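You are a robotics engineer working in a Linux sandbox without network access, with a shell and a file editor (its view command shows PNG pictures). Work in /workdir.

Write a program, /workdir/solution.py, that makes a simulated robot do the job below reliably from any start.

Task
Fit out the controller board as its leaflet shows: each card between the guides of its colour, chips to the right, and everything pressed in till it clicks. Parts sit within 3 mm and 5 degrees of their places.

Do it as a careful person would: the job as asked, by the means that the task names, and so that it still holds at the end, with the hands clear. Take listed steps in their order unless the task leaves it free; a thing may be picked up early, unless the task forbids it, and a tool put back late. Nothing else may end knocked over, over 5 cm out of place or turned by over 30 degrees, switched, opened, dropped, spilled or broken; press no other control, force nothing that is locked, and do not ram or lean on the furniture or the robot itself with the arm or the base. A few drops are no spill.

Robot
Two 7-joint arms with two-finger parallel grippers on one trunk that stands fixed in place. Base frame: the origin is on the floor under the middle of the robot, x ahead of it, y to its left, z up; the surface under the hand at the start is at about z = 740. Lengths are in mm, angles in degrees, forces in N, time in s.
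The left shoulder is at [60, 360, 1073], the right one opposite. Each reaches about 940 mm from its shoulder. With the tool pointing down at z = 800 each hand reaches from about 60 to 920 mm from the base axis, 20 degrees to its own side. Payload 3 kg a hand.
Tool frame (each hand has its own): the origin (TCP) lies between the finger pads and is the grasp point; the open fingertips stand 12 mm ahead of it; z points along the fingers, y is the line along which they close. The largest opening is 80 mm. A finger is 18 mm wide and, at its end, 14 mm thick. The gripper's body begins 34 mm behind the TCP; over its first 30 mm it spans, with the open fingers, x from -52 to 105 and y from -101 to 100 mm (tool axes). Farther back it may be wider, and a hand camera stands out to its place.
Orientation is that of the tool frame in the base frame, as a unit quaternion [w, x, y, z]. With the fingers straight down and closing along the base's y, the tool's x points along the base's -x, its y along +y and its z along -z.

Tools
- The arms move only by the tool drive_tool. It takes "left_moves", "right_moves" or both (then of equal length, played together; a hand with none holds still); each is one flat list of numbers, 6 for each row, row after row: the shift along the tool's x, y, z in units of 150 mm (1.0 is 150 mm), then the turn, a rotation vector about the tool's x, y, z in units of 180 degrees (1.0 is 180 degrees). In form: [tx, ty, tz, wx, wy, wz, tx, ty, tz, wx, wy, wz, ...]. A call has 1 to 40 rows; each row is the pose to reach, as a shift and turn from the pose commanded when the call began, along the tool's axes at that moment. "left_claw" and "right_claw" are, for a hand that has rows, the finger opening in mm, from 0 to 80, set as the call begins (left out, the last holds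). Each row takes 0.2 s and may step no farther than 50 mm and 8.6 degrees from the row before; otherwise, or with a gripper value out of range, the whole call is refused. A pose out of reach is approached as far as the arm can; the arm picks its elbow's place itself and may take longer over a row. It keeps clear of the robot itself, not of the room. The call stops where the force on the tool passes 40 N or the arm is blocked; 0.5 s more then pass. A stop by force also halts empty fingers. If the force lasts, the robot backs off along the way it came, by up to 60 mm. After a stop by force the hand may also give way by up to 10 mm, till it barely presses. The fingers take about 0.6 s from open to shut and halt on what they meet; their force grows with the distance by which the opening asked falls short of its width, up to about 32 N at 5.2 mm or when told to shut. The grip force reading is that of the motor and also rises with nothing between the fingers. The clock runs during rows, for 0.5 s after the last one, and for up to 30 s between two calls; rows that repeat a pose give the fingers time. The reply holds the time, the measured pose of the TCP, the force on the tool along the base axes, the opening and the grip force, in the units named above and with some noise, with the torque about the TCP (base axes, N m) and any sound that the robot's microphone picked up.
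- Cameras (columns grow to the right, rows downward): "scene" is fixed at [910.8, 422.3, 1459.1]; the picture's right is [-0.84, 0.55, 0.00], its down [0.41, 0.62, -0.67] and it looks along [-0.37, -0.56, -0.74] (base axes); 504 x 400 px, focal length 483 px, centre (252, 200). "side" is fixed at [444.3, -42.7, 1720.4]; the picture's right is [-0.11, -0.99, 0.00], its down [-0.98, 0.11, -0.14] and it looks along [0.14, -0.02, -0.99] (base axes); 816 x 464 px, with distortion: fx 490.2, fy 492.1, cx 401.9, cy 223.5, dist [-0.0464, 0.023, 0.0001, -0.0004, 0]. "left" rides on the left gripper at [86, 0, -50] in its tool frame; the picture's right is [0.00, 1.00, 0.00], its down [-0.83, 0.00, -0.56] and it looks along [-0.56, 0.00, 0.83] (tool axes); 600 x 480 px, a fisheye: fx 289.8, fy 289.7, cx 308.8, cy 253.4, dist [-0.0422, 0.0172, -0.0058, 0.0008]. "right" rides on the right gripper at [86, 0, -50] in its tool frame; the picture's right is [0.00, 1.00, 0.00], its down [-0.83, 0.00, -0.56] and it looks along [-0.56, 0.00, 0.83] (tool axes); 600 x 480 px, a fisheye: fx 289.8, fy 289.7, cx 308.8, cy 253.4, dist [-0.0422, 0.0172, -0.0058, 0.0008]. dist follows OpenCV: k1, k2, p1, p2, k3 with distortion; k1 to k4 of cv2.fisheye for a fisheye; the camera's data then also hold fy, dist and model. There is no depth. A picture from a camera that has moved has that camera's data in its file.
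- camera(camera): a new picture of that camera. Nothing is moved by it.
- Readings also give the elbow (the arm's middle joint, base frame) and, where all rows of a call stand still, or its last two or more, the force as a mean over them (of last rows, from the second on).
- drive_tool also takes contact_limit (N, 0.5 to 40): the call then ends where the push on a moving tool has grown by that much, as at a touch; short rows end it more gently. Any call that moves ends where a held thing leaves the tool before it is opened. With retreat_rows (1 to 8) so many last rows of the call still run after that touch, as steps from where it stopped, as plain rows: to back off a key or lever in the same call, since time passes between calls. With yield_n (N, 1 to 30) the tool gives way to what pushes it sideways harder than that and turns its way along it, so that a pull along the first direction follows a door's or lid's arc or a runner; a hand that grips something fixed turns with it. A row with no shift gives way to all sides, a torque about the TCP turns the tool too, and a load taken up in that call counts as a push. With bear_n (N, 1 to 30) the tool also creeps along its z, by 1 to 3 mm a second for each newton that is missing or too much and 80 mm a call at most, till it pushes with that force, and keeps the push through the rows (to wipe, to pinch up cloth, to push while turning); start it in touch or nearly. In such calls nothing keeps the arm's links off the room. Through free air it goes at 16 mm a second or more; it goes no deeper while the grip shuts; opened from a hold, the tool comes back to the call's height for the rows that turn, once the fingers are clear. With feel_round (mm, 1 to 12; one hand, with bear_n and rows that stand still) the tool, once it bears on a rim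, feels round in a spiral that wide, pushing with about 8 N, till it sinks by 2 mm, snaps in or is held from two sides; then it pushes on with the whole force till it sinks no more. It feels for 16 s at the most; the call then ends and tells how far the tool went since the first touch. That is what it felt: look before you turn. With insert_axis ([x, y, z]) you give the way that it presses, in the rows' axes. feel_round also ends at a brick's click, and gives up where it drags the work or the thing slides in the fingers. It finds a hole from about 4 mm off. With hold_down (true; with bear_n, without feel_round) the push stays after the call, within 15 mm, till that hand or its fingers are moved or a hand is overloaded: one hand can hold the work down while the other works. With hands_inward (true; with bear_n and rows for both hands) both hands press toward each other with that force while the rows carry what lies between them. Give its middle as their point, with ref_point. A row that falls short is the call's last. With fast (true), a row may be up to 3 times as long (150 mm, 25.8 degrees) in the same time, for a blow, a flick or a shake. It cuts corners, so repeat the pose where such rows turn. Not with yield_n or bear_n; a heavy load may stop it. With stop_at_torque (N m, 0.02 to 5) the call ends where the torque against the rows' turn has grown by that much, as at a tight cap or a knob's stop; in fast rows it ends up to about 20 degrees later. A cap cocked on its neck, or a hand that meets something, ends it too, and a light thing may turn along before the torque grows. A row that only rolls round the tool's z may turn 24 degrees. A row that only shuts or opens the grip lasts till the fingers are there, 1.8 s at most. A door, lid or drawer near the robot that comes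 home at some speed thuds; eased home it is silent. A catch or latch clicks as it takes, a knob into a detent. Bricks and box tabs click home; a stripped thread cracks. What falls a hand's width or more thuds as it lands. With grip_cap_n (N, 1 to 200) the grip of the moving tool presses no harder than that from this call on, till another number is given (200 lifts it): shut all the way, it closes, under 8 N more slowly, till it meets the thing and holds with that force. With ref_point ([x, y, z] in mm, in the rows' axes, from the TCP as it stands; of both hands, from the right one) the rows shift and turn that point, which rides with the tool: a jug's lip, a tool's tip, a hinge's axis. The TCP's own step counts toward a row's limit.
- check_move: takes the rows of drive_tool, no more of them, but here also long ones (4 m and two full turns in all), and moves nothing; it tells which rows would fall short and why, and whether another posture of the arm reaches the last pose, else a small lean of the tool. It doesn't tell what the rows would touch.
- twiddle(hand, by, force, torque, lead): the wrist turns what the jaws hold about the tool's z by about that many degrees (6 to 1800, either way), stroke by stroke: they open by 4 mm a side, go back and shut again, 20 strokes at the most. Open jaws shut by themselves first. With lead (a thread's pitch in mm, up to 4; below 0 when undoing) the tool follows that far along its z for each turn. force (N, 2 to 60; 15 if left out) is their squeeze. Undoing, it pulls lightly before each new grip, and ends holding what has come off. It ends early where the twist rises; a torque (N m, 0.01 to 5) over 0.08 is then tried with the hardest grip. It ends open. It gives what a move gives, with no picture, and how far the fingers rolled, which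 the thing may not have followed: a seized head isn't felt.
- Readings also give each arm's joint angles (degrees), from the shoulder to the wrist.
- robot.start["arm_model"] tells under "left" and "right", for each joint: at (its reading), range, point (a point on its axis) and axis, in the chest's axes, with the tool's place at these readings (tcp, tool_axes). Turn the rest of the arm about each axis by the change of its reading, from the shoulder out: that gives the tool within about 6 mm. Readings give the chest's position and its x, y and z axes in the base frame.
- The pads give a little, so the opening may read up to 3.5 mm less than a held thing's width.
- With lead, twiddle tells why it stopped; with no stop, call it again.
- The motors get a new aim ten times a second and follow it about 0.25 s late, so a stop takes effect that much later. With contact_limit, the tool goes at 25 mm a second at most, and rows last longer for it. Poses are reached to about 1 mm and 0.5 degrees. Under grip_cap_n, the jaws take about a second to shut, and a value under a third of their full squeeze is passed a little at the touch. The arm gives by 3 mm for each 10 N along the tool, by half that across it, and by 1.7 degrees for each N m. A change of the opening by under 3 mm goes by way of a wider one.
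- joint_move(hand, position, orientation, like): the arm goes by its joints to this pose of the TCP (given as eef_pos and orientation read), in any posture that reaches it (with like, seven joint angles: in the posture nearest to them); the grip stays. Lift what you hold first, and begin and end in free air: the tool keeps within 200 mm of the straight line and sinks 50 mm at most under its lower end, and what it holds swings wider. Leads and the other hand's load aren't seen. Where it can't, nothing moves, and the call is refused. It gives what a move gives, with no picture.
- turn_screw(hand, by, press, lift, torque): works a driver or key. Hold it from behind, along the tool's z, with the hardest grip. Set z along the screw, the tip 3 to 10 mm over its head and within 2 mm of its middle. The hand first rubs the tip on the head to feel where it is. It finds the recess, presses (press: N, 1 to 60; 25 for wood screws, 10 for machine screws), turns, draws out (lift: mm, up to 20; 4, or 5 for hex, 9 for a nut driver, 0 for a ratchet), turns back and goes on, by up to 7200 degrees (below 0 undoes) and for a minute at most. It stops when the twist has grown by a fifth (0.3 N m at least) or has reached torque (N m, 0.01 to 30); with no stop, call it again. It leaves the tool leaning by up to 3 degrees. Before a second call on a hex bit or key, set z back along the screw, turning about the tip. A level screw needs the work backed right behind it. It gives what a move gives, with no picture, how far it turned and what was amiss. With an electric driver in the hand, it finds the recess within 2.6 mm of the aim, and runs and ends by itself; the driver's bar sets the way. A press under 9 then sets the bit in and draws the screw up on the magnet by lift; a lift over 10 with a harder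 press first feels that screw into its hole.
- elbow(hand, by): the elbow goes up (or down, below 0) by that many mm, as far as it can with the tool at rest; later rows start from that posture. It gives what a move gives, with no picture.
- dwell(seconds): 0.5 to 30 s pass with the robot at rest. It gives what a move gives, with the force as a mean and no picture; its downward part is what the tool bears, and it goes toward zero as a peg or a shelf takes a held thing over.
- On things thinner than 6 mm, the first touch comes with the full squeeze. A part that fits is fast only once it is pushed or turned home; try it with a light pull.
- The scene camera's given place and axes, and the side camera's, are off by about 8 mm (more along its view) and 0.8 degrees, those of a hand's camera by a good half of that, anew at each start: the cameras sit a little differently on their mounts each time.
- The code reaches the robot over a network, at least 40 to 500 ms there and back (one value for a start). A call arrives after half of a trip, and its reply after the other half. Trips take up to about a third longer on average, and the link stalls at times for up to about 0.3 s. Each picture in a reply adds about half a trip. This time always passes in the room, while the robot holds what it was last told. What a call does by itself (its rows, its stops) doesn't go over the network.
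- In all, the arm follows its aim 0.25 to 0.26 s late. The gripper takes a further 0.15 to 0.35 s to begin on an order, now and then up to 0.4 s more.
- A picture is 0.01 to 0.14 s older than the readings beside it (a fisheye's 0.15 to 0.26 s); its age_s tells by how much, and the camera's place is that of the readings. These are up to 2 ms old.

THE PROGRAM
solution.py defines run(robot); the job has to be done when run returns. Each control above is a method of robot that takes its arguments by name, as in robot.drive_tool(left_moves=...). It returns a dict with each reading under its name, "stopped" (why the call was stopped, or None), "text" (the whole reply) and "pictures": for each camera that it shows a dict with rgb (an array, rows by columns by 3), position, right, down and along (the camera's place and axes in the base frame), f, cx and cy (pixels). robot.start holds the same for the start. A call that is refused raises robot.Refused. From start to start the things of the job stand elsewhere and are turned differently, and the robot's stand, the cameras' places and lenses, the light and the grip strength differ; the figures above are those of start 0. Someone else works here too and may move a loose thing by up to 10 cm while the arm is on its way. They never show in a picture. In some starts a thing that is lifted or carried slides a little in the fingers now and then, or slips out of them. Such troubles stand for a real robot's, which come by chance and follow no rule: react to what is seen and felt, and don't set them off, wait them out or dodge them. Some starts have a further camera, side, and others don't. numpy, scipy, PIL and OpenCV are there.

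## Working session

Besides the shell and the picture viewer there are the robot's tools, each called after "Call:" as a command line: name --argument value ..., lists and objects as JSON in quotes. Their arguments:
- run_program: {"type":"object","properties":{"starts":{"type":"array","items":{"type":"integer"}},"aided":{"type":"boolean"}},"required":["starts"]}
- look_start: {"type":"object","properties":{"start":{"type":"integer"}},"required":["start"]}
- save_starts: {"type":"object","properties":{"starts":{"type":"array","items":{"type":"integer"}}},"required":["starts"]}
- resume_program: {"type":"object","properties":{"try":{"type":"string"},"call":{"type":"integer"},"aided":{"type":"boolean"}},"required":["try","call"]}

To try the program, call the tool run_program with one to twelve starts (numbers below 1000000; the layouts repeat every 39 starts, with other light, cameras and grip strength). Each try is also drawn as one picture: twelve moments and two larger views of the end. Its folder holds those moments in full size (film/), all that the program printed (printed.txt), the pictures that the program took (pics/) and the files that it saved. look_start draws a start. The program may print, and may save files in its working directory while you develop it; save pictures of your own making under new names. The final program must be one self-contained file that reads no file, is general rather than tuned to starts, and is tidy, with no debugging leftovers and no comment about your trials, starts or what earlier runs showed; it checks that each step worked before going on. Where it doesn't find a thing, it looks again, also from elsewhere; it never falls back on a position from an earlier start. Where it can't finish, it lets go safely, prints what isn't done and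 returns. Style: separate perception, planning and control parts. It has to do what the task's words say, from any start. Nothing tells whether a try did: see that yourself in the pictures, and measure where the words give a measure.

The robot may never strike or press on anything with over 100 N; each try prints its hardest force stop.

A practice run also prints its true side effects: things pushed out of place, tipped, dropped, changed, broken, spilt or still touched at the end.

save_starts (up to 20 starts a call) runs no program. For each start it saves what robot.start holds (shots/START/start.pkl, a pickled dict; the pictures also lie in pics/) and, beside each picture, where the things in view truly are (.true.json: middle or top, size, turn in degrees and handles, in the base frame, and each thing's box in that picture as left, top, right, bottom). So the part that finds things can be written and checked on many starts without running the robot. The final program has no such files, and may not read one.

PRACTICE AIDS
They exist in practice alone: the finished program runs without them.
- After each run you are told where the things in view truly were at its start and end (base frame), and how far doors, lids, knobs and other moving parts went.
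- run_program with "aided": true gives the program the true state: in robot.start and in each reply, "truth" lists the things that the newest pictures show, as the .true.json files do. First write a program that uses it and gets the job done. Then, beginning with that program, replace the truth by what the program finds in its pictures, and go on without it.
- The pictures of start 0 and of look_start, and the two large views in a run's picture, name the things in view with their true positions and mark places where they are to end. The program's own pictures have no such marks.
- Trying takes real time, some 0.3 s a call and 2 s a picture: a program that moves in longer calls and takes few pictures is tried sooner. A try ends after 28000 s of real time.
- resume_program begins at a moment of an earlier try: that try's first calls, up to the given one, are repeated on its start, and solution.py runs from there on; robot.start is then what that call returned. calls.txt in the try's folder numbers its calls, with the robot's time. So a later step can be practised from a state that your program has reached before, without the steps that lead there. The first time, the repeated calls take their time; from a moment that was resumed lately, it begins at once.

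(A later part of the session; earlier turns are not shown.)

```bash
cd /workdir && cat src/f_calibrate.py src/g_scene.py src/k_motion.py src/p_arm.py src/q_job.py
```

```text
PRINT_HEIGHT, PRINT_SCALE, PATCH = 12, 1.5, 10


def match_printing(views, board, reach):
    """The same marks of the board's printing in pairs of views: view numbers and rays in the cameras."""
    axes = [np.arange(-half, half, 1 / PRINT_SCALE) for half in (105, 200)]
    plane = carry(board, grid(*axes, [PRINT_HEIGHT])).reshape(len(axes[0]), -1, 3)
    reach, solids = int(reach * PRINT_SCALE), [SHAPES["board"].solids.at(board)]
    flats, bare = [], []
    for view in views:
        flats.append(view.colours(view.project(plane)).mean(-1))
        points = plane[2::5, 2::5].reshape(-1, 3)
        seen = view.cast(solids, unit(points - view.eye))[1] == CIRCUIT
        seen &= view.lens.shows(view.project(points)) & (np.linalg.norm(points - view.eye, axis=1) < 370)
        seen = cv2.resize(seen.reshape(plane[2::5, 2::5].shape[:2]).astype(np.float32), plane.shape[1::-1])
        bare.append(cv2.blur(seen, (2 * PATCH, 2 * PATCH)) > 0.8)
    matches = []
    for i, flat in enumerate(flats):
        marks = cv2.goodFeaturesToTrack(cv2.GaussianBlur(flat, (0, 0), 1), 40, 0.03, PATCH, blockSize=9,
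                                        mask=bare[i].astype(np.uint8))
        marks = [] if marks is None else marks[:, 0, ::-1].astype(int)
        for j in range(i):
            shared = [mark for mark in marks if bare[j][tuple(mark)]]
            if len(shared) < 4:
                continue
            likeness = [cv2.matchTemplate(window(flats[j], mark, PATCH + reach), window(flat, mark, PATCH),
                                          cv2.TM_CCOEFF_NORMED) for mark in shared]
            votes = cv2.GaussianBlur((np.clip(likeness, 0, 1) ** 6).sum(0), (0, 0), 2)
            common = np.array(np.unravel_index(votes.argmax(), votes.shape))
            for mark, scores in zip(shared, likeness):
                offset, score = summit(window(scores, common, 6))
                if score > 0.8:
                    moved = np.append((common - reach + offset) / PRINT_SCALE, 0) @ board[:3, :3].T
                    matches.append((i, j, *(unit(plane[tuple(mark)] + shift - views[k].eye) @ views[k].pose[:3, :3]
                                            for k, shift in ((i, 0), (j, moved)))))
    return [np.array(column) for column in zip(*matches)]


def window(image, centre, radius):
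    return cv2.getRectSubPix(image, (2 * radius + 1,) * 2, (float(centre[1]), float(centre[0])))


def summit(scores):
    """Where the highest score lies from the middle, between the pixels, and its value."""
    row, column = np.unravel_index(scores.argmax(), scores.shape)
    if min(row, column) == 0 or max(row, column) == len(scores) - 1:
        return np.zeros(2), 0
    before, top, after = (scores[[row + k, row], [column, column + k]] for k in (-1, 0, 1))
    return [row, column] + (after - before) / (2 * (2 * top - before - after) + 1e-9) - len(scores) // 2, top[0]


def calibrate(views, board, reach):
    """Correct the views' poses such that all agree on the printing.

    Returns how each hand's camera sits off its stated place, and the share of marks that agree.
    """
    matches = match_printing(views, board, reach)
    if not matches:
        return np.zeros((2, 6)), 0
    stated = np.array([view.stated for view in views])
    owner = [HANDS.index(view.camera) for view in views]

    def corrected(unknowns):
        changes = unknowns.reshape(-1, 6)
        return nudged(stated, changes[owner] + changes[2:])

    def gaps(unknowns):
        poses, ends = corrected(unknowns), []
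        for index, rays in zip(matches[:2], matches[2:]):
            eye, way = poses[index, :3, 3], np.einsum("nij,nj->ni", poses[index, :3, :3], rays)
            ends.append(eye + way * (TABLE + PRINT_HEIGHT - eye[:, 2:]) / way[:, 2:])
        return (ends[0] - ends[1])[:, :2].ravel()

    sigma = np.array([4, 4, 8, 0.6, 0.6, 0.6] * 2 + [0.15, 0.15, 0.15, 0.04, 0.04, 0.04] * len(views))
    unknowns = np.zeros(len(sigma))
    for scale in (8, 3, 1, 0.5, 0.3):
        gap = gaps(unknowns)
        rates = np.transpose([gaps(unknowns + step) - gap for step in np.eye(len(sigma)) * 1e-3]) / 1e-3
        unknowns += robust_step(rates, -gap, 2 / scale / (1 + (gap / scale) ** 2), unknowns, sigma, scale)
    for view, pose in zip(views, corrected(unknowns)):
        view.pose = pose
    return unknowns[:12].reshape(2, 6), np.mean(np.abs(gaps(unknowns)) < 0.5)
@dataclass(eq=False)
class Thing:
    """A thing and what is known of it. Its pose is None while it is lost or in a hand."""
    kind: str
    pose: np.ndarray = None
    held: bool = False
    seated: bool = False

    @property
    def shape(self):
        return SHAPES[self.kind]

    @property
    def place(self):
        return carry(self.pose, self.shape.body)


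class Scene:
    """All that the robot knows of the bench."""

    def __init__(self, start):
        self.errors = np.zeros((2, 6))
        self.first_views = [View(picture, name, read_pose(start, name) if name in HANDS else None, 80)
                            for name, picture in start["pictures"].items()]
        self.table_colours = {view.camera: view.table_colour for view in self.first_views}
        self.board, self.leaflet, self.block, self.stand = map(Thing, ("board", "leaflet", "block", "stand"))
        self.parts = [Thing(kind) for kind, _ in STEPS]

    def view(self, picture, hand, tool, opening):
        view = View(picture, hand, tool, opening, self.table_colours[hand])
        view.pose = nudged(view.stated, self.errors[HANDS.index(hand)])
        return view

    def loose(self):
        """The things that may move, those that are easiest to tell apart first."""
        return [self.stand, self.block] + sorted(self.parts, key=lambda part: part.kind == "relay")

    def surroundings(self):
        """The walls of the corner that the bench stands in, and the next workplace on the left."""
        if self.board.pose is None:
            return [box("unknown", (400, 2000), (0, 300), (1050, 0)).at(frame(TABLE * EZ))]
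        solids = [box("unknown", (2000, 400), (0, 1300), (0, -745)), box("unknown", (400, 2000), (0, 1300), (520, 0)),
                  box("unknown", (800, 400), (0, 60), (0, 660)), box("unknown", (800, 2000), (0, 0.2), (-840, 0)),
                  box("unknown", (200, 600), (0, 297), (100, 620)).at(frame(90 * EX) @ LEAFLET_LEAN)]
        if self.leaflet.pose is None:
            solids.append(box("unknown", (2, 700), (0, 297)).at(frame(90 * EX) @ LEAFLET_LEAN))
        return [group.at(frame(self.board.pose[:3, 3])) for group in solids]

    def solids(self, *without):
        things = [self.board, self.leaflet] + self.loose()
        return self.surroundings() + [thing.shape.solids.at(thing.pose) for thing in things
                                      if thing.pose is not None and thing not in without]

    def guess_board(self, views):
        for view in views:
            view.paint([], anew=True)
        poses = frame(grid(np.arange(500, 1000, 25), np.arange(-300, 300, 25), [TABLE]))
        self.board.pose = search(views, SHAPES["board's rim"], poses, np.array([15, 15, 0, 0, 0, 2]))[0]

    def measure_board(self, views):
        """Calibrate the hands' cameras on the board, and place it and its leaflet; tells whether that worked."""
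        for reach in (16, 4):
            self.errors, quality = calibrate(views, self.board.pose, reach)
            for view in views:
                view.paint([], anew=True)
            pose = search(views, SHAPES["board's rim"], self.board.pose[None].repeat(10, 0), ON_TABLE * [8, 8, 0, 0, 0, .5])[0]
            self.board.pose = refine(views, self.board.shape, pose, [], 5 * ON_TABLE, stages=((4, 4), (3, 0), (2, 0)))
        for view in views:
            view.paint([self.board.shape.solids.at(self.board.pose)])
        poses = self.board.pose @ frame(grid(np.arange(85, 160, 8), np.arange(-150, 200, 20), [0]))
        self.leaflet.pose = search(views, SHAPES["leaflet's foot"], poses, np.array([4, 12, 0, 0, 0, 1.5]))[0]
        gain = agreement(views, self.board.shape, self.board.pose, self.surroundings())[0]
        self.dbg = (quality, gain)
        return quality > 0.4 and gain > 0.3

    def seek(self, views, low=(-440, -540), high=(270, 440)):
        """Find lost things in the views, between two corners that are given from the board's middle."""
        for view in views:
            view.paint(self.solids(), anew=True)
        low, high = self.board.pose[:2, 3] + [low, high]
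        for thing in self.loose():
            if thing.pose is None and not thing.held:
                thing.pose = self.find(views, thing, low, high)
                for view in views if thing.pose is not None else ():
                    view.paint([thing.shape.solids.at(thing.pose)])

    def find(self, views, thing, low, high):
        layers = [(TABLE + 4, TABLE + 38), (TABLE + 38, TABLE + 66), (TABLE + 70, TABLE + 95)]
        for bottom, top in layers[::-1] if "card" in thing.kind else layers:
            for place in candidates(views, thing.shape, (*low, bottom), (*high, top)):
                pose, gain = fit_at(views, thing.shape, place, self.solids())
                thing.dbg = gain
                if gain > 0.33:
                    return pose
        return None
# ======================================================================================
# Planning
# ======================================================================================

MARGINS = (12, 8, 5, 3, 2, 1)
MARGIN_COSTS = (0, 0.2, 0.6, 1.4, 3, 6, np.inf)
DOWN = np.diag([-1.0, 1, -1])


class Kinematics:
    """Joint angles to tool poses and back, for many poses at once."""

    def __init__(self, start, hand):
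        model = start["arm_model"][hand]
        chest = frame(start["chest position"], np.transpose(start["chest axes"]))
        self.axes = unit(np.array(model["axis"]) @ chest[:3, :3].T)
        self.points = carry(chest, np.array(model["point"], float))
        self.tool = chest @ frame(model["tcp"], np.transpose(model["tool_axes"]))
        self.at = np.array(model["at"])
        self.low, self.high = np.transpose(model["range"]) + [[6], [-6]]
        self.cross = np.cross(np.eye(3), self.axes[:, None])
        self.shoulder = self.points[0]
        self.side = np.sign(self.shoulder[1])

    def forward(self, joints):
        """The tool's poses, and a point on and the direction of each joint's axis."""
        angles = np.radians(joints - self.at)[..., None, None]
        turns = np.eye(3) + np.sin(angles) * self.cross + (1 - np.cos(angles)) * (self.cross @ self.cross)
        steps = frame(self.points - (turns @ self.points[..., None])[..., 0], turns)
        links = [steps[..., 0, :, :]]
        for i in range(1, 7):
            links.append(links[-1] @ steps[..., i, :, :])
        links = np.stack(links, -3)
        points = (links[..., :3, :3] @ self.points[..., None])[..., 0] + links[..., :3, 3]
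        return links[..., -1, :, :] @ self.tool, points, (links[..., :3, :3] @ self.axes[..., None])[..., 0]

    def solve(self, poses, seeds, rounds=25):
        """Joint angles near the seeds that reach the poses, and whether they do."""
        joints = np.clip(seeds, self.low, self.high)
        ease = np.array([1, 1, 0.15, 1, 1, 1, 1])
        for _ in range(rounds):
            tool, points, axes = self.forward(joints)
            twist = np.cross(tool[:, :3, :3], poses[:, :3, :3], axis=1).sum(2) / 2
            facing = np.einsum("nij,nij->n", tool[:, :3, :3], poses[:, :3, :3]) > 1
            twist = np.where(facing[:, None], twist, unit(twist))
            error = np.hstack([(poses[:, :3, 3] - tool[:, :3, 3]) / 300, twist])
            if np.abs(error).max() < 2e-4:
                break
            jacobian = np.concatenate([np.cross(axes, tool[:, None, :3, 3] - points) / 300, axes], 2)
            weighted = jacobian * ease[:, None]
            damping = (1e-4 + 0.05 * (error ** 2).sum(1))[:, None, None] * np.eye(6)
            step = weighted @ np.linalg.solve(np.swapaxes(jacobian, 1, 2) @ weighted + damping, error[..., None])
            joints = np.clip(joints + np.clip(np.degrees(step[..., 0]), -30, 30), self.low, self.high)
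        return joints, np.abs(error).max(1) < 1e-3

    def seeds(self, poses, swivel):
        """A posture with the elbow up, turned toward each pose."""
        wrist = poses[:, :3, 3] - 207 * poses[:, :3, 2] - self.shoulder
        bearing = np.degrees(np.arctan2(wrist[:, 1], wrist[:, 0]))
        joints = np.tile([0.0, 30, swivel, 100, 0, 50, 0], (len(poses), 1))
        joints[:, 0] = bearing * self.axes[0, 2] - swivel * 0.7
        tool, _, axes = self.forward(joints)
        a, b = tool[:, :3, :2], poses[:, :3, :2]
        sine = np.einsum("nij,ni->n", np.cross(a, b, axis=1), axes[:, 6])
        roll = np.degrees(np.arctan2(sine, np.einsum("nij,nij->n", a, b)))
        middle = (self.low[6] + self.high[6]) / 2
        joints[:, 6] = (roll - middle + 180) % 360 - 180 + middle
        return joints

    def stretch(self, poses):
        """The least distance from shoulder to wrist that each pose needs."""
        axis = poses[..., :3, 2]
        offset = poses[..., :3, 3] - 207 * axis - self.shoulder
        along = (offset * axis).sum(-1)
        return np.hypot(along, np.linalg.norm(offset - along[..., None] * axis, axis=-1) - 88)

    def bulk(self, joints):
        """Points on the skin of the elbow, the forearm and the wrist."""
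        tool, points, _ = self.forward(joints)
        elbow, wrist = points[:, 3], points[:, 4]
        balls = ((elbow, 128), (0.6 * elbow + 0.4 * wrist, 105), (0.25 * elbow + 0.75 * wrist, 105), (wrist, 75),
                 (carry(tool, -190 * EZ), 65))
        ways = unit(grid((-1, 0, 1), (-1, 0, 1), (-1, 0)))
        return np.concatenate([centre[:, None] + radius * ways for centre, radius in balls], 1)


class Terrain:
    """The height of everything as seen from above, grown sideways by each of the margins."""

    CORNER, SIZE = np.array([100, -900]), np.array([1200, 1600])

    def __init__(self, groups):
        height = np.full(self.SIZE, TABLE, np.float32)
        solids = join(groups)
        for pose, half, is_round in zip(solids.pose, solids.half, solids.round):
            if half.min() > 0.3:
                self.stamp(height, pose, np.maximum(half, 3), is_round)
        self.height, self.levels = height, {}
        for margin in range(1, MARGINS[0] + 1):
            shape = cv2.MORPH_RECT if margin % 5 in (2, 4) else cv2.MORPH_CROSS
            height = cv2.dilate(height, cv2.getStructuringElement(shape, (3, 3)))
            if margin in MARGINS:
                self.levels[margin] = height.ravel()

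    def stamp(self, height, pose, half, is_round):
        extent = np.abs(pose[:3, :3]) @ half
        low, high = (np.clip(np.rint(pose[:2, 3] + side * (extent[:2] + 1)) - self.CORNER, 0, self.SIZE).astype(int)
                     for side in (-1, 1))
        patch, top = height[low[0]:high[0], low[1]:high[1]], pose[2, 3] + extent[2]
        if patch.size > 1e5 and pose[2, 2] > 0.999:
            np.maximum(patch, top, out=patch)
        elif patch.size:
            above = grid(np.arange(low[0], high[0]), np.arange(low[1], high[1]), [top + 1]) + [*self.CORNER, 0]
            drop = pierce(carry(inverse(pose), above), -pose[2, :3], half, is_round)
            np.maximum(patch, (top + 1 - drop).reshape(patch.shape), out=patch)

    def cells(self, points):
        x, y = (np.clip(points[..., k] + (0.5 - self.CORNER[k]).item(), 0, self.SIZE[k] - 1).astype(np.int32)
                for k in (0, 1))
        return x * self.SIZE[1].item() + y

    def room(self, points, skimming=0):
        """For each set of points, the index of the widest margin that it keeps.

        The first few points of a set, the skimming ones, may come close to what is right under them.
        """
        count = points.shape[1]
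        cells, heights = self.cells(points).ravel(), points[..., 2].ravel()
        tight = np.flatnonzero(heights < self.levels[MARGINS[0]][cells] + MARGINS[0])
        rank = np.zeros(len(points), int)
        for margin in MARGINS:
            lift = np.where(tight % count < skimming, 0.7, margin)
            tight = tight[heights[tight] < self.levels[margin][cells[tight]] + lift]
            rank[np.unique(tight // count)] += 1
        return rank

    def hand_room(self, poses, opening, load=np.zeros((0, 3)), skim=True):
        """The same for the hand at each of the poses, with the points of what it holds."""
        fingers = FINGER_SKIN + np.outer(np.sign(FINGER_SKIN[:, 1]), EY * opening / 2)
        points = np.vstack([fingers, load, HAND_SKIN]).astype(np.float32)
        ranks = [self.room(carry(poses[k:k + 400].astype(np.float32), points), len(fingers) * skim)
                 for k in range(0, len(poses), 400)]
        return np.concatenate(ranks + [np.zeros(0, int)])


def hand_skin():
    """Points on the shut fingers, and on the rest of the hand with some room to spare."""
    fingers, rest = hand_solids(0.02)
    tips = np.unique(fingers.lattice(6, skin=True)[0].round(2), axis=0)
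    fine, coarse = (rest.lattice(step, inset=-1.5, skin=True)[0] for step in (8, 16))
    return tips, np.vstack([fine[fine[:, 2] > -53], coarse[coarse[:, 2] <= -53]])


FINGER_SKIN, HAND_SKIN = hand_skin()


def room_cost(rank):
    return np.take(MARGIN_COSTS, rank)


class Router:
    """Postures and joint paths of one arm that keep clear of the terrain."""

    def __init__(self, arm, terrain, opening, load=np.zeros((0, 3))):
        self.arm, self.terrain, self.opening, self.load = arm, terrain, opening, load

    def postures(self, poses, rise=0):
        """Joint angles for each pose, from which the tool can also rise, and what they cost."""
        joints, costs = np.zeros((len(poses), 7)), np.full(len(poses), np.inf)
        for swivel, penalty in ((0, 0), (-30, 0.3), (30, 0.5), (-60, 0.8), (-90, 1.2)):
            rows = np.flatnonzero((costs > penalty + 0.5) & (self.arm.stretch(poses) < 717))
            if not len(rows):
                break
            low, reached = self.arm.solve(poses[rows], self.arm.seeds(poses[rows], swivel))
            high, risen = self.arm.solve(shifted(poses[rows], rise * EZ), low)
            free = self.terrain.room(np.hstack([self.arm.bulk(low), self.arm.bulk(high)])) == 0
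            bent = np.clip(1.5 - np.abs(low[:, 5]) / 15, 0, 2) + np.clip(np.abs(low[:, 4]) / 40 - 1.5, 0, 2)
            cost = np.where(reached & risen & free & (np.abs(high - low).max(1) < 45), penalty + bent, np.inf)
            better = cost < costs[rows]
            joints[rows[better]], costs[rows[better]] = low[better], cost[better]
        return joints, costs

    def follow(self, joints, pose):
        """The posture at a pose near the given one, or None."""
        found, reached = self.arm.solve(pose[None], joints[None])
        return found[0] if reached[0] else None

    def pose(self, joints):
        return self.arm.forward(joints)[0]

    def room(self, path):
        return np.maximum(self.terrain.hand_room(self.pose(path), self.opening, self.load, skim=False),
                          self.terrain.room(self.arm.bulk(path)))

    def is_free(self, start, goal):
        path = np.linspace(start, goal, int(np.abs(goal - start).max() / 1.5) + 3)
        rank = self.room(path)
        return rank.max() <= max(1, rank[0], rank[-1]) and rank[1:-1].max() < len(MARGINS)

    def bow(self, start, goal):
        """How far the tool strays from the straight line, and how far it sinks under its lower end."""
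        places = self.pose(np.linspace(start, goal, 9))[:, :3, 3]
        stray = np.linalg.norm(np.cross(places - places[0], unit(places[-1] - places[0])), axis=1).max()
        return stray, places[[0, -1], 2].min() - places[:, 2].min()

    def straight(self, start, pose, tolerance):
        """Postures along a straight line to the pose, or None."""
        goal = self.follow(start, pose)
        if goal is None or self.bow(start, goal)[0] <= tolerance:
            return None if goal is None else [goal]
        here = self.pose(start)
        first = self.straight(start, nudged(here, difference(here, pose) / 2), tolerance)
        second = first and self.straight(first[-1], pose, tolerance)
        return second and first + second

    def split(self, start, goal):
        stray, sink = self.bow(start, goal)
        if stray < 150 and sink < 35:
            return [goal]
        return self.split(start, (start + goal) / 2) + self.split((start + goal) / 2, goal)

    def route(self, start, goal):
        """Postures that lead from start to goal, over higher ground where need be, or None."""
        def raised(joints, rise):
            higher = self.follow(joints, shifted(self.pose(joints), rise * EZ)) if rise else None
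            return [] if higher is None else [higher]

        middle = (start + goal) / 2
        tucked = np.array([middle[0], -15, 0, 120, 0, 70, middle[6]])
        rises = sorted(itertools.product((0, 50, 110, 190), repeat=2), key=lambda pair: sum(pair) + 60 * all(pair))
        for via, (first, last) in itertools.product(([], [tucked]), rises):
            stops = [start] + raised(start, first) + via + raised(goal, last) + [goal]
            if all(self.is_free(a, b) for a, b in zip(stops, stops[1:])):
                return [joints for a, b in zip(stops, stops[1:]) for joints in self.split(a, b)]
        return None


def viewpoints(mount, target, distance, yaw, pitch):
    """Poses of the tool that aim its camera at the target, from the one asked for to easier ones."""
    poses = []
    for farther, lean, share in ((0, 0, 1), (25, 0, 1), (0, 15, 1), (30, 15, 1), (30, 25, 1), (30, 25, 0.7), (70, 30, 0.5)):
        rotation = turn(-lean * EY) @ turn(share * yaw * EZ) @ turn(pitch * EY) @ DOWN
        poses.append(frame(target - rotation @ (mount[:3, 3] + (distance + farther) * mount[:3, 2]), rotation))
    return np.array(poses)
# ======================================================================================
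# Control
# ======================================================================================

class Setback(Exception):
    """A step did not go as planned; the robot has to look and plan again."""


class Hand:
    """One arm's moves and its latest readings."""

    def __init__(self, robot, name):
        self.robot, self.name = robot, name
        self.kinematics = Kinematics(robot.start, name)
        self.note(robot.start)
        self.mount = inverse(self.pose) @ View(robot.start["pictures"][name], name).stated

    def note(self, reply):
        self.pose = read_pose(reply, self.name)
        self.joints = np.array(reply[f"{self.name}_joint angles"])
        self.opening = reply[f"{self.name}_grip_width"]
        self.force = np.array(reply[f"{self.name}_wrist_force"])
        return reply

    def call(self, control, **arguments):
        try:
            return self.note(getattr(self.robot, control)(**arguments))
        except self.robot.Refused as refusal:
            raise Setback(f"the {self.name} arm refused a move: {refusal}") from None

    def follow(self, path, last=None):
        """Go through the postures; the last one's pose may be given exactly."""
        if path is None:
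            raise Setback(f"the {self.name} arm has no free way")
        for joints in path:
            pose = last if joints is path[-1] and last is not None else self.kinematics.forward(joints)[0]
            x, y, z, w = Rotation.from_matrix(pose[:3, :3]).as_quat().tolist()
            reply = self.call("joint_move", hand=self.name, position=pose[:3, 3].tolist(), orientation=[w, x, y, z],
                              like=joints.tolist())
            if reply["stopped"]:
                raise Setback(f"the {self.name} arm was stopped on its way")

    def drive(self, shift=(0, 0, 0), rows=1, opening=None, **options):
        """A straight move by a shift along the base's axes."""
        step = np.concatenate([np.asarray(shift) @ self.pose[:3, :3] / 150, np.zeros(3)])
        options[f"{self.name}_moves"] = np.outer(np.arange(1, rows + 1) / rows, step).ravel().tolist()
        if opening is not None:
            options[f"{self.name}_claw"] = float(np.clip(opening, 0, 80))
        return self.call("drive_tool", **options)

    def grope(self, shift, force, step=5):
        """Move slowly until the push has grown by the force."""
        return self.drive(shift, int(np.clip(np.linalg.norm(shift) / step + 1, 1, 40)), contact_limit=force)

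    def feel_in(self, force, width=3):
        """Feel downward for a hole and push into it."""
        return self.drive(rows=2, bear_n=force, feel_round=width, insert_axis=(-self.pose[2, :3]).tolist())

    def set_opening(self, opening):
        self.drive(opening=opening)
        if opening and abs(self.opening - min(opening, 80)) > 2:
            self.drive(rows=3, opening=opening)

    def picture(self):
        self.call("dwell", seconds=0.5)
        return self.robot.camera(camera=self.name)["pictures"][self.name]
# Views as (x, y, distance, yaw, pitch): wide ones in front of the robot, close ones from the board's middle.
WIDE_VIEWS = {"right": ((520, -270, 330, 0, 20), (780, -320, 330, 0, 10)),
              "left": ((520, 120, 330, 0, 20), (760, 200, 330, 0, 15))}
CLOSE_VIEWS = {"right": ((-10, -100, 200, -70, 15), (0, -100, 250, 0, 5), (-150, -110, 260, 60, 25),
                         (0, -100, 200, 100, 20), (10, -80, 190, 170, 34)),
               "left": ((0, 70, 210, 70, 15), (0, 70, 250, 0, 5), (-150, 90, 260, -60, 25),
                        (0, 70, 210, -100, 20), (10, 70, 200, -170, 34))}
PARKED = {"right": frame((400, -390, 1040), DOWN), "left": frame((400, 450, 1040), DOWN)}


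class Explorer:
    """Moves the hands through free air, and looks with their cameras."""

    def __init__(self, robot):
        self.scene = Scene(robot.start)
        self.hands = {name: Hand(robot, name) for name in HANDS}

    def router(self, hand):
        solids = self.scene.solids()
        if any(thing.pose is None and not thing.held for thing in self.scene.loose()):
            solids.append(box("unknown", (900, 1400), (TABLE, TABLE + 90), (700, -100)))
        return Router(hand.kinematics, Terrain(solids), hand.opening)

    def go(self, hand, poses):
        """Take the hand to the first of the poses that it can get to; tells whether there was one."""
        router = self.router(hand)
        for pose, joints, cost in zip(poses, *router.postures(poses)):
            path = router.route(hand.joints, joints) if cost < np.inf and router.room(joints[None])[0] == 0 else None
            if path:
                hand.follow(path, pose)
                return True
        return False

    def park(self, hand):
        if np.linalg.norm(difference(hand.pose, PARKED[hand.name])) > 10 and not self.go(hand, PARKED[hand.name][None]):
            raise Setback(f"the {hand.name} arm cannot get out of the way")

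    def take_turn(self, name):
        """The hand that is to work, once the other one is out of its way."""
        self.park(self.hands[HANDS[1 - HANDS.index(name)]])
        return self.hands[name]

    def view(self, hand):
        picture = hand.picture()
        return self.scene.view(picture, hand.name, hand.pose, hand.opening)

    def look(self, name, stations, origin=(0, 0)):
        hand = self.take_turn(name)
        return [self.view(hand) for x, y, *aim in stations
                if self.go(hand, viewpoints(hand.mount, np.array([x + origin[0], y + origin[1], TABLE + 10]), *aim))]

    def survey(self):
        """Look all over the bench, and find the board and everything on and around it."""
        views = self.look("left", WIDE_VIEWS["left"]) + self.look("right", WIDE_VIEWS["right"])
        self.scene.guess_board(self.scene.first_views + views)
        for name in HANDS:
            views += self.look(name, CLOSE_VIEWS[name], self.scene.board.pose[:2, 3])
        return views
```

```bash
cd /workdir && cat build.py dev.py data.py fake.py collect.py par.sh t_board.py t_scene.py; cat N13; ls runs tmp
```

```text
import glob,sys
def source(skip=()):
    return '\n\n'.join(open(f).read().strip('\n')+'\n' for f in sorted(glob.glob('/workdir/src/[a-z]_*.py')) if not any(s in f for s in skip))
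if __name__=='__main__':
    s=source()
    for f in sys.argv[1:]: s+='\n\n'+open(f).read()
    open('/workdir/solution.py','w').write(s)
import pickle,time,json,glob,os,sys
sys.path.insert(0,'/workdir')
for _f in sorted(glob.glob('/workdir/src/[a-z]_*.py')): exec(compile(open(_f).read(),_f,'exec'))
from mont import mont
from truth import truth
np.set_printoptions(suppress=True,precision=2,linewidth=200)
MOUNT=frame([86,0,-50],np.transpose([[0,1,0],[-.8274,0,-.5617],[-.5617,0,.8274]]))
def load(f): return pickle.load(open(f,'rb'))
def hview(pic,hand,n,opening=80):
    v=View(pic,hand,n); return View(pic,hand,n,v.stated@inverse(MOUNT),opening)
def draw(v,things,scale=2,gain=1.4,occl=()):
    im=cv2.resize(np.clip(v.rgb[...,::-1]*gain,0,255).astype(np.uint8),None,fx=scale,fy=scale,interpolation=cv2.INTER_CUBIC)
    S=[s.solids.at(p) for s,p in things]+list(occl)
    for s,p in things:
        E=s.edges; P=carry(p,E[:,:3]); d=P-v.eye; r=np.linalg.norm(d,axis=1); dist,_=v.cast(S,d/r[:,None])
        a=np.einsum('ni,ni->n',E[:,6:9]@p[:3,:3].T,d)<0; b=np.einsum('ni,ni->n',E[:,9:12]@p[:3,:3].T,d)<0
        ok=(dist>r-1)&np.where(E[:,13]>0,a^b,a|b)
        for u in v.project(P[ok]): cv2.circle(im,tuple(np.clip(((u+.5)*scale-.5)*16,-1e6,1e6).astype(int).tolist()),14,(255,0,255),-1,cv2.LINE_AA,4)
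    return im
from dev import *
def dataset(n):
    f=glob.glob(f'/workdir/runs/*_start{n}/data.pkl')[-1]
    st,out=load(f)
    for o in out: o[4]['rgb']=cv2.imdecode(o[4]['rgb'],1)
    return st,out
def alltruth(st,out):
    T={}
    for t in st['truth']+[t for o in out for t in (o[5] or [])]: T.setdefault((t['name'],tuple(np.round(np.array(t['centre'])/4))),t)
    return list(T.values())
KIND={'relay':'relay','blade fuse':'fuse','green loop plug':'green plug','orange loop plug':'orange plug','capacitor':'capacitor','memory cell':'memory cell','card stand':'stand','parts block':'block'}
KIND.update({f'{c} circuit card':f'{c} card' for c in CARD_COLOURS})
def truth_things(T):
    out=[]
    for t in T:
        k=KIND.get(t['name']); c=np.array(t['centre']); yaw=t['yaw']
        if k is None: continue
        s=SHAPES[k]
        if 'card' in k:
            P=yawed(c,yaw+90)@frame((0,0,0),turn([3 if k!='white card' else 3,0,0]))@frame((0,0 if k=='white card' else 1.6,-42))
        elif k=='fuse':
            P=yawed(c,yaw+90)@frame((0,0,0),turn([t['tilt'],0,0]))@frame((0,0,-15))
        elif k=='relay' and t['tilt']>45: continue
        else: P=yawed([*c[:2],TABLE],yaw+(90 if k in('relay','stand','block') else 0))
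        out.append((k,P))
    return out
def true_board(st,out):
    b=[t for t in alltruth(st,out) if t['name']=='parts block'][0]['centre']
    return frame([b[0]+145,round((b[1]+108.5)/10)*10,TABLE])

def pose_err(kind,P,Q):
    s=SHAPES[kind]; d=carry(P,s.body)-carry(Q,s.body)
    if s.turns>2: return d,np.degrees(np.arccos(min(1,P[:3,2]@Q[:3,2])))
    return d,min(np.linalg.norm(difference(P,Q@yawed((0,0,0),a))[3:]) for a in ((0,180) if s.turns==2 else (0,)))
def report(sc,TT,lim=(1.6,3.5)):
    out=[]
    for th in sc.loose():
        if th.pose is None: out.append(f'{th.kind}: LOST'); continue
        E=[pose_err(k,th.pose,P) for k,P in TT if k==th.kind]
        if not E: continue
        d,a=min(E,key=lambda e:np.linalg.norm(e[0]))
        if np.linalg.norm(d)>lim[0] or a>lim[1] or th.dbg<.42: out.append(f'{th.kind}: {d.round(1)} {a:.0f}deg g{th.dbg:.2f}')
    return '; '.join(out)
from t_tone import tone
def crop(v,things,centre,half=32,out=200,occl=(),gain=1.0):
    u=v.project(centre); r=max(8,int(half*v.lens.focal[0]/np.linalg.norm(centre-v.eye))); sc=out/(2*r)
    M=np.array([[sc,0,(r-u[0])*sc],[0,sc,(r-u[1])*sc]])
    im=cv2.warpAffine(np.clip(v.rgb[...,::-1]*130*gain,0,255).astype(np.uint8),M,(out,out),flags=cv2.INTER_CUBIC)
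    S=[s.solids.at(p) for s,p in things[:1]]+list(occl)
    for (s,p),col in zip(things,((255,0,255),(0,255,255),(255,255,0))):
        E=s.edges; P=carry(p,E[:,:3]); d=P-v.eye; r=np.linalg.norm(d,axis=1); dist,_=v.cast([s.solids.at(p)]+list(occl),d/r[:,None])
        a=np.einsum('ni,ni->n',E[:,6:9]@p[:3,:3].T,d)<0; b=np.einsum('ni,ni->n',E[:,9:12]@p[:3,:3].T,d)<0
        for q in v.project(P[(dist>r-1)&np.where(E[:,13]>0,a^b,a|b)]): cv2.circle(im,tuple(np.clip((M@[*q,1])*16,-1e6,1e6).astype(int).tolist()),13,col,-1,cv2.LINE_AA,4)
    return im
def restore(n):
    st,out=dataset(n); sc=Scene(st); sc.errors,sc.board.pose,sc.leaflet.pose,P=load(f'/workdir/tmp/s{n}.pkl')
    V=[sc.view(o[4],o[1],o[2],o[3]) for o in out]
    for v,p in zip(V,P): v.pose=p
    return sc,V,[o[0] for o in out],truth_things(alltruth(st,out))
N13=(432,433,434,436,437,440,441,444,450,451,455,456)
from dev import *
class Fake:
    class Refused(Exception): pass
    def __init__(s,i):
        s.start=load(f'/workdir/shots/{i}/start.pkl'); s.start['truth']=truth(i); s.state=dict(s.start,stopped=None); s.n=0
    def joint_move(s,hand,position,orientation,like):
        s.n+=1; s.state.update({hand+'_eef_pos':position,hand+'_orientation':orientation,hand+'_joint angles':like}); return dict(s.state)
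    def drive_tool(s,**k):
        for h in HANDS:
            if h+'_claw' in k: s.state[h+'_grip_width']=k[h+'_claw']
        return dict(s.state)
    def dwell(s,seconds): return dict(s.state)
    def camera(s,camera): return s.start
import pickle
def run(robot):
    out=[]; tag=['survey']
    def picture(h):
        h.call('dwell',seconds=.5); r=robot.camera(camera=h.name); p=dict(r['pictures'][h.name]); p['rgb']=cv2.imencode('.png',p['rgb'])[1]
        out.append((tag[0],h.name,h.pose,h.opening,p,r.get('truth'))); return r['pictures'][h.name]
    Hand.picture=picture
    E=Explorer(robot); E.survey(); tag[0]='hover'
    rng=np.random.default_rng(int(abs(robot.start['left_eef_pos'][0]*10)))
    for n in ('left','right'):
        h=E.take_turn(n); h.set_opening(40)
        for t in robot.start['truth']:
            c=np.array(t['centre'])
            if any(k in t['name'] for k in ('relay','fuse','plug','capacitor','cell','white c')) and (n=='left')==(c[1]>60 or 'card' in t['name']) and rng.random()<.6:
                if E.go(h,np.array([frame([*c[:2],max(t['foot_top_z'][1]+70,856)+10*k],turn([0,-5*k,0])@turn([0,0,rng.uniform(-90,90)])@DOWN) for k in range(6)])): E.view(h)
    pickle.dump((dict(robot.start),out),open('data.pkl','wb'))
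#!/bin/bash
# par.sh script args... : split args over two processes
export OMP_NUM_THREADS=1 OPENBLAS_NUM_THREADS=1; s=$1; shift; a=("$@"); h=$(( (${#a[@]}+1)/2 ))
python $s "${a[@]:0:$h}" > tmp/o1 2>&1 & python $s "${a[@]:$h}" > tmp/o2 2>&1; wait; cat tmp/o1 tmp/o2
from data import *
for n in map(int,sys.argv[1:]):
    st,out=dataset(n); B=true_board(st,out); t=time.time(); sc=Scene(st)
    V=[sc.view(o[4],o[1],o[2],o[3]) for o in out]; S=[v for v,o in zip(V,out) if o[0]=='survey']
    sc.guess_board(sc.first_views+S[:4]); g=difference(B,sc.board.pose)[[0,1,5]]
    ok=sc.measure_board(S); t1=time.time()
    L=[t for t in alltruth(st,out) if t['name']=='controller leaflet'][0]
    for v in V[len(S):]: v.pose=nudged(v.stated,sc.errors[HANDS.index(v.camera)])
    print(n,ok,np.array(sc.dbg),g,difference(B,sc.board.pose)[[0,1,5]],'leaf',difference(yawed(L['centre'],L['yaw']+90),sc.leaflet.pose)[[0,1,5]],round(t1-t,1),flush=True)
    pickle.dump((sc.errors,sc.board.pose,sc.leaflet.pose,[v.pose for v in V]),open(f'tmp/s{n}.pkl','wb'))
from data import *
for n in map(int,sys.argv[1:]):
    sc,V,tags,TT=restore(n); S=[v for v,t in zip(V,tags) if t=='survey']; t=time.time()
    sc.seek(S)
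    print(n,round(time.time()-t,1),report(sc,TT),flush=True)
    pickle.dump([t.pose for t in sc.loose()],open(f'tmp/p{n}.pkl','wb'))
432 433 434 436 437 440 441 444 450 451 455 456
runs:
003_start3
004_start3
005_start3
006_start0
007_start0
009_start0
009_start39
009_start78
010_start0
010_start39
010_start78
011_start0
012_start390
012_start391
012_start393
012_start394
012_start398
012_start407
012_start411
012_start418
013_start432
013_start433
013_start434
013_start436
013_start437
013_start440
013_start441
013_start444
013_start450
013_start451
013_start455
013_start456

tmp:
col.pkl
data.pkl
e390.npy
e391.npy
e393.npy
e394.npy
e398.npy
e407.npy
e411.npy
e418.npy
o1
o2
p432.pkl
p433.pkl
p434.pkl
p436.pkl
p437.pkl
p440.pkl
p441.pkl
p444.pkl
p450.pkl
p451.pkl
p455.pkl
p456.pkl
s390.pkl
s391.pkl
s393.pkl
s394.pkl
s398.pkl
s407.pkl
s411.pkl
s418.pkl
s432.pkl
s433.pkl
s434.pkl
s436.pkl
s437.pkl
s440.pkl
s441.pkl
s444.pkl
s450.pkl
s451.pkl
s455.pkl
s456.pkl
```

View /workdir/start0/pics/000_side.png

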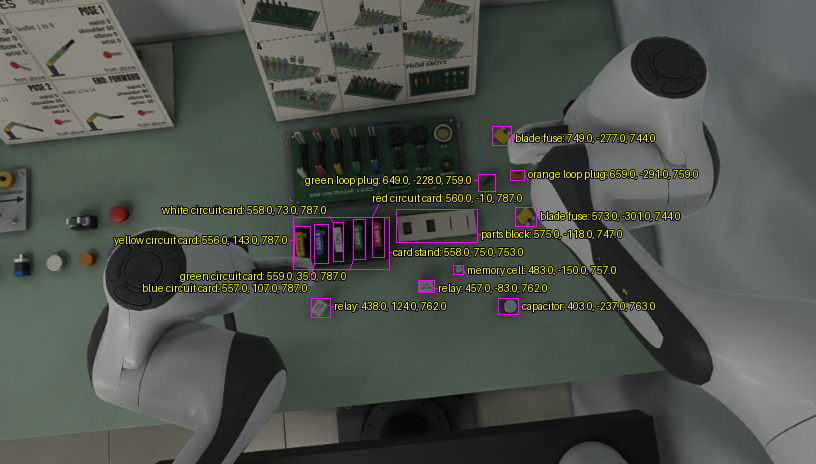

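```bash
cd /workdir && cat t_coarse.py; time ./par.sh t_board.py $(cat N13); cat mont.py truth.py
```

```text
from data import *
for i in range(39):
    st=load(f'shots/{i}/start.pkl'); st['truth']=truth(i); B=true_board(st,[]); t=time.time()
    V=[View(p,c,read_pose(st,c) if c in HANDS else None,80) for c,p in st['pictures'].items()]
    for v in V: v.paint([],True)
    P=yawed(grid(np.arange(500,1000,25),np.arange(-300,300,25),[TABLE]),0)
    b,s=search(V,SHAPES["board's rim"],P,np.array([15,15,0,0,0,2]))
    b2,s2=search(V[:3],SHAPES["board's rim"],P,np.array([15,15,0,0,0,2]))
    print(i,difference(B,b)[[0,1,5]].round(),round(s,2),difference(B,b2)[[0,1,5]].round(),round(s2,2),round(time.time()-t,1),end=' | ' if i%2==0 else '\n')
432 True [0.97 0.61] [-6.31  3.91  1.09] [0.54 0.72 0.11] leaf [-95.02   4.51  -0.45] 7.3
433 True [0.94 0.59] [-2.46 -0.57  1.97] [-0.68  0.04  0.1 ] leaf [-97.41  -0.19  -0.26] 7.0
434 True [0.97 0.6 ] [-3.3   1.4   1.86] [-0.29 -0.41 -0.04] leaf [-96.94  -3.86   0.03] 6.9
436 True [0.95 0.55] [-7.22  6.39  1.85] [-0.49  0.32  0.15] leaf [-96.36   2.83   0.05] 6.8
437 True [0.94 0.56] [-4.34  7.61  2.29] [-0.64  0.23  0.1 ] leaf [-96.34   3.51  -0.13] 6.8
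440 True [0.97 0.56] [-3.94 -2.26  1.35] [-0.06  0.8   0.15] leaf [-96.33   1.79  -0.74] 6.8
441 True [0.97 0.58] [0.06 4.68 2.2 ] [ 0.38 -0.11 -0.07] leaf [-95.4    0.07  -0.74] 7.5
444 True [0.97 0.61] [-1.94  6.88 -0.03] [-0.09  0.63  0.19] leaf [-95.6    0.59  -0.2 ] 6.7
450 True [0.97 0.62] [ 3.4  -3.28  1.63] [-0.4  -0.06 -0.03] leaf [-97.12   1.91  -0.3 ] 6.7
451 True [0.98 0.63] [-5.16 -0.08  0.96] [0.22 0.8  0.13] leaf [-95.24   4.62  -0.68] 6.9
455 True [0.96 0.63] [-2.36  2.09  2.  ] [0.54 0.85 0.03] leaf [-95.14  -0.38  -0.03] 6.9
456 True [0.97 0.61] [-6.22  7.26  0.65] [-0.88 -0.13  0.07] leaf [-98.39  -1.68  -0.19] 6.8
import cv2, numpy as np, sys
def mont(files, cols, out, scale=1.0, labels=None):
    ims=[cv2.imread(f) if isinstance(f,str) else f for f in files]
    ims=[cv2.resize(i,None,fx=scale,fy=scale,interpolation=cv2.INTER_CUBIC if scale>1 else cv2.INTER_AREA) if scale!=1 else i.copy() for i in ims]
    h=max(i.shape[0] for i in ims); w=max(i.shape[1] for i in ims)
    rows=(len(ims)+cols-1)//cols
    M=np.zeros((rows*h,cols*w,3),np.uint8)
    for k,i in enumerate(ims):
        if labels: cv2.putText(i,str(labels[k]),(3,15),0,0.5,(0,255,255),1)
        M[k//cols*h:k//cols*h+i.shape[0],k%cols*w:k%cols*w+i.shape[1]]=i
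    cv2.imwrite(out,M)
import json, os
def truth(i):
    T={}
    for c in ['scene','left','right','side']:
        f=f'/workdir/shots/{i}/pics/000_{c}.true.json'
        if os.path.exists(f):
            for t in json.load(open(f))['things']: T[(t['name'],tuple(t['centre']))]=t
    return [T[k] for k in sorted(T)]
real	0m43.062s
user	1m24.318s
sys	0m0.740s
```

```bash
cd /workdir && time ./par.sh t_scene.py $(cat N13); python t_coarse.py
```

```text
432 30.1 stand: [ 0.  -2.3  0. ] 0deg g0.52; white card: [ 0.1  1.1 -0.2] 180deg g0.56; fuse: [1.8 0.6 0.5] 0deg g0.78; relay: [271.9  78.8 -17. ] 91deg g0.82
433 29.4 yellow card: [-0.6 -0.7 -1.4] 1deg g0.51; fuse: [-1.1 -1.2  0.5] 0deg g0.76; green plug: [ 1.7  2.4 -3. ] 90deg g0.59
434 30.4 green card: [ 0.  -0.8 -0.6] 1deg g0.40
436 28.0 green card: [-0.2 -0.  -0.6] 1deg g0.41; fuse: [ 4.6 -2.2 -1.8] 56deg g0.85
437 30.4 green card: [-0.6 -0.3 -0.7] 1deg g0.41; blue card: [-0.2 -0.7 -1. ] 1deg g0.41; green plug: [254.4  55.2   1.3] 14deg g0.35
440 26.6 green card: [ 0.2  0.2 -0.1] 1deg g0.41; fuse: [-7.5 -4.2 -0.2] 120deg g0.89
441 30.4 fuse: [-0.5 -9.9  0.3] 144deg g0.84; fuse: [-8.4 -1.5  0.1] 135deg g0.83
444 30.1 memory cell: [ 0.6 -1.8  0. ] 0deg g0.76; capacitor: [ 1.1 -1.2  0. ] 0deg g0.72; relay: [ 314.3 -180.1  -17. ] 91deg g0.78
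450 29.8 green card: [ 0.2 -0.9 -0.6] 1deg g0.39
451 28.1 stand: [-0.2 -2.2  0. ] 0deg g0.45; white card: [-0.1  1.5 -0.2] 180deg g0.45; green card: [-0.8  0.6  0.1] 1deg g0.40; capacitor: [ 1.6 -0.7  0. ] 0deg g0.70; fuse: [ 9.3 -3.  -0.4] 149deg g0.87
455 27.3 fuse: [ 5.4 -4.7 -0.3] 92deg g0.86
456 33.7 stand: [-0.4 -1.8 -0. ] 0deg g0.51; white card: [ 413.8 -294.   -32.7] 159deg g0.69; red card: [ 0.2  1.1 -9.6] 34deg g0.42; yellow card: [-0.9 -0.8 -2.2] 180deg g0.46; green card: LOST; blue card: [-1.  -0.8 -1.6] 180deg g0.45
0 [-8.  1.  0.] 33173.71 [-6.  1.  1.] 21647.43 0.5 | 1 [-6. -1.  1.] 33082.16 [-7. -1.  1.] 28181.8 0.4
2 [ -3. -10.   1.] 36955.63 [ -3. -10.   1.] 27805.78 0.4 | 3 [-5. 15.  2.] 25111.77 [-5. 14.  2.] 19302.46 0.4
4 [ 1. -1. -4.] 22819.44 [ 3.  0. -3.] 22631.47 0.4 | 5 [-4. -2. -1.] 23089.34 [-6. -7. -1.] 24538.37 0.4
6 [-6.  4.  1.] 26130.61 [-8. -2.  1.] 25596.58 0.4 | 7 [1. 2. 0.] 28409.3 [16.  7. -6.] 18128.21 0.4
8 [-6.  1. -1.] 27523.74 [-4.  1. -0.] 20920.31 0.4 | 9 [-9.  9.  1.] 19157.38 [-9.  0.  4.] 15299.3 0.4
10 [-14.   2.   3.] 23131.52 [-2.  3.  4.] 16147.94 0.4 | 11 [-3.  4.  2.] 22131.39 [-9.  6.  0.] 17013.48 0.4
12 [ 0. -8.  1.] 14402.32 [ -2. -16.   1.] 13514.06 0.4 | 13 [-4.  4.  0.] 29780.03 [-5.  5. -0.] 18968.28 0.4
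14 [-3.  4. -1.] 25382.1 [-3.  1.  2.] 16091.14 0.4 | 15 [ 4. -1. -0.] 25177.69 [2. 8. 1.] 17707.66 0.4
16 [ 1.  6. -0.] 22943.42 [-5.  3. -0.] 19501.66 0.4 | 17 [3. 5. 1.] 23655.71 [11.  9. -1.] 19332.22 0.4
18 [ 4. -5.  1.] 29171.22 [ 4. -5.  1.] 19757.19 0.4 | 19 [-7. -4.  1.] 29724.51 [ -5. -12.   2.] 21007.37 0.4
20 [-1. 11.  1.] 26224.47 [-1.  6.  1.] 17183.74 0.4 | 21 [1. 8. 1.] 38857.56 [3. 8. 0.] 28221.13 0.4
22 [-96.  35.   1.] 8509.21 [-10.   1.   3.] 9158.57 0.4 | 23 [-1.  2.  0.] 37156.49 [-2.  2. -1.] 26184.44 0.4
24 [ 8. -1. -0.] 24308.97 [4. 2. 0.] 18086.82 0.4 | 25 [-9. -4.  2.] 30836.14 [-7. 26.  1.] 19937.81 0.4
26 [ 1.  2. -0.] 30487.56 [ 1.  3. -1.] 23563.17 0.4 | 27 [-1.  1. -1.] 32018.24 [-2.  5.  3.] 22788.49 0.4
28 [ 9. -3.  1.] 29766.57 [14. -1. -2.] 20044.07 0.4 | 29 [ 1.  2. -1.] 27454.56 [-4. -5.  2.] 18731.9 0.4
30 [ 2. -2. -0.] 25002.54 [16. -1. -3.] 16404.8 0.4 | 31 [-4.  1. -1.] 27554.21 [-11.   6.   2.] 20531.39 0.4
32 [-1.  2. -1.] 26017.77 [-5.  1. -2.] 14992.44 0.4 | 33 [-8. -1.  2.] 22362.96 [ -6. -15.   2.] 17840.39 0.4
34 [-1.  3.  0.] 23212.89 [-0.  1. -0.] 16927.49 0.4 | 35 [-4.  6.  1.] 37252.16 [-7. -3. -1.] 25930.89 0.4
36 [-4.  1.  2.] 17717.11 [29. -1.  1.] 12213.96 0.4 | 37 [ 4. -4. -0.] 25555.89 [-3.  1.  3.] 15092.07 0.4
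38 [-4.  2.  3.] 21930.23 [ 0.  1. -1.] 17677.0 0.4 | 
real	3m1.894s
user	5m54.790s
sys	0m0.970s
```

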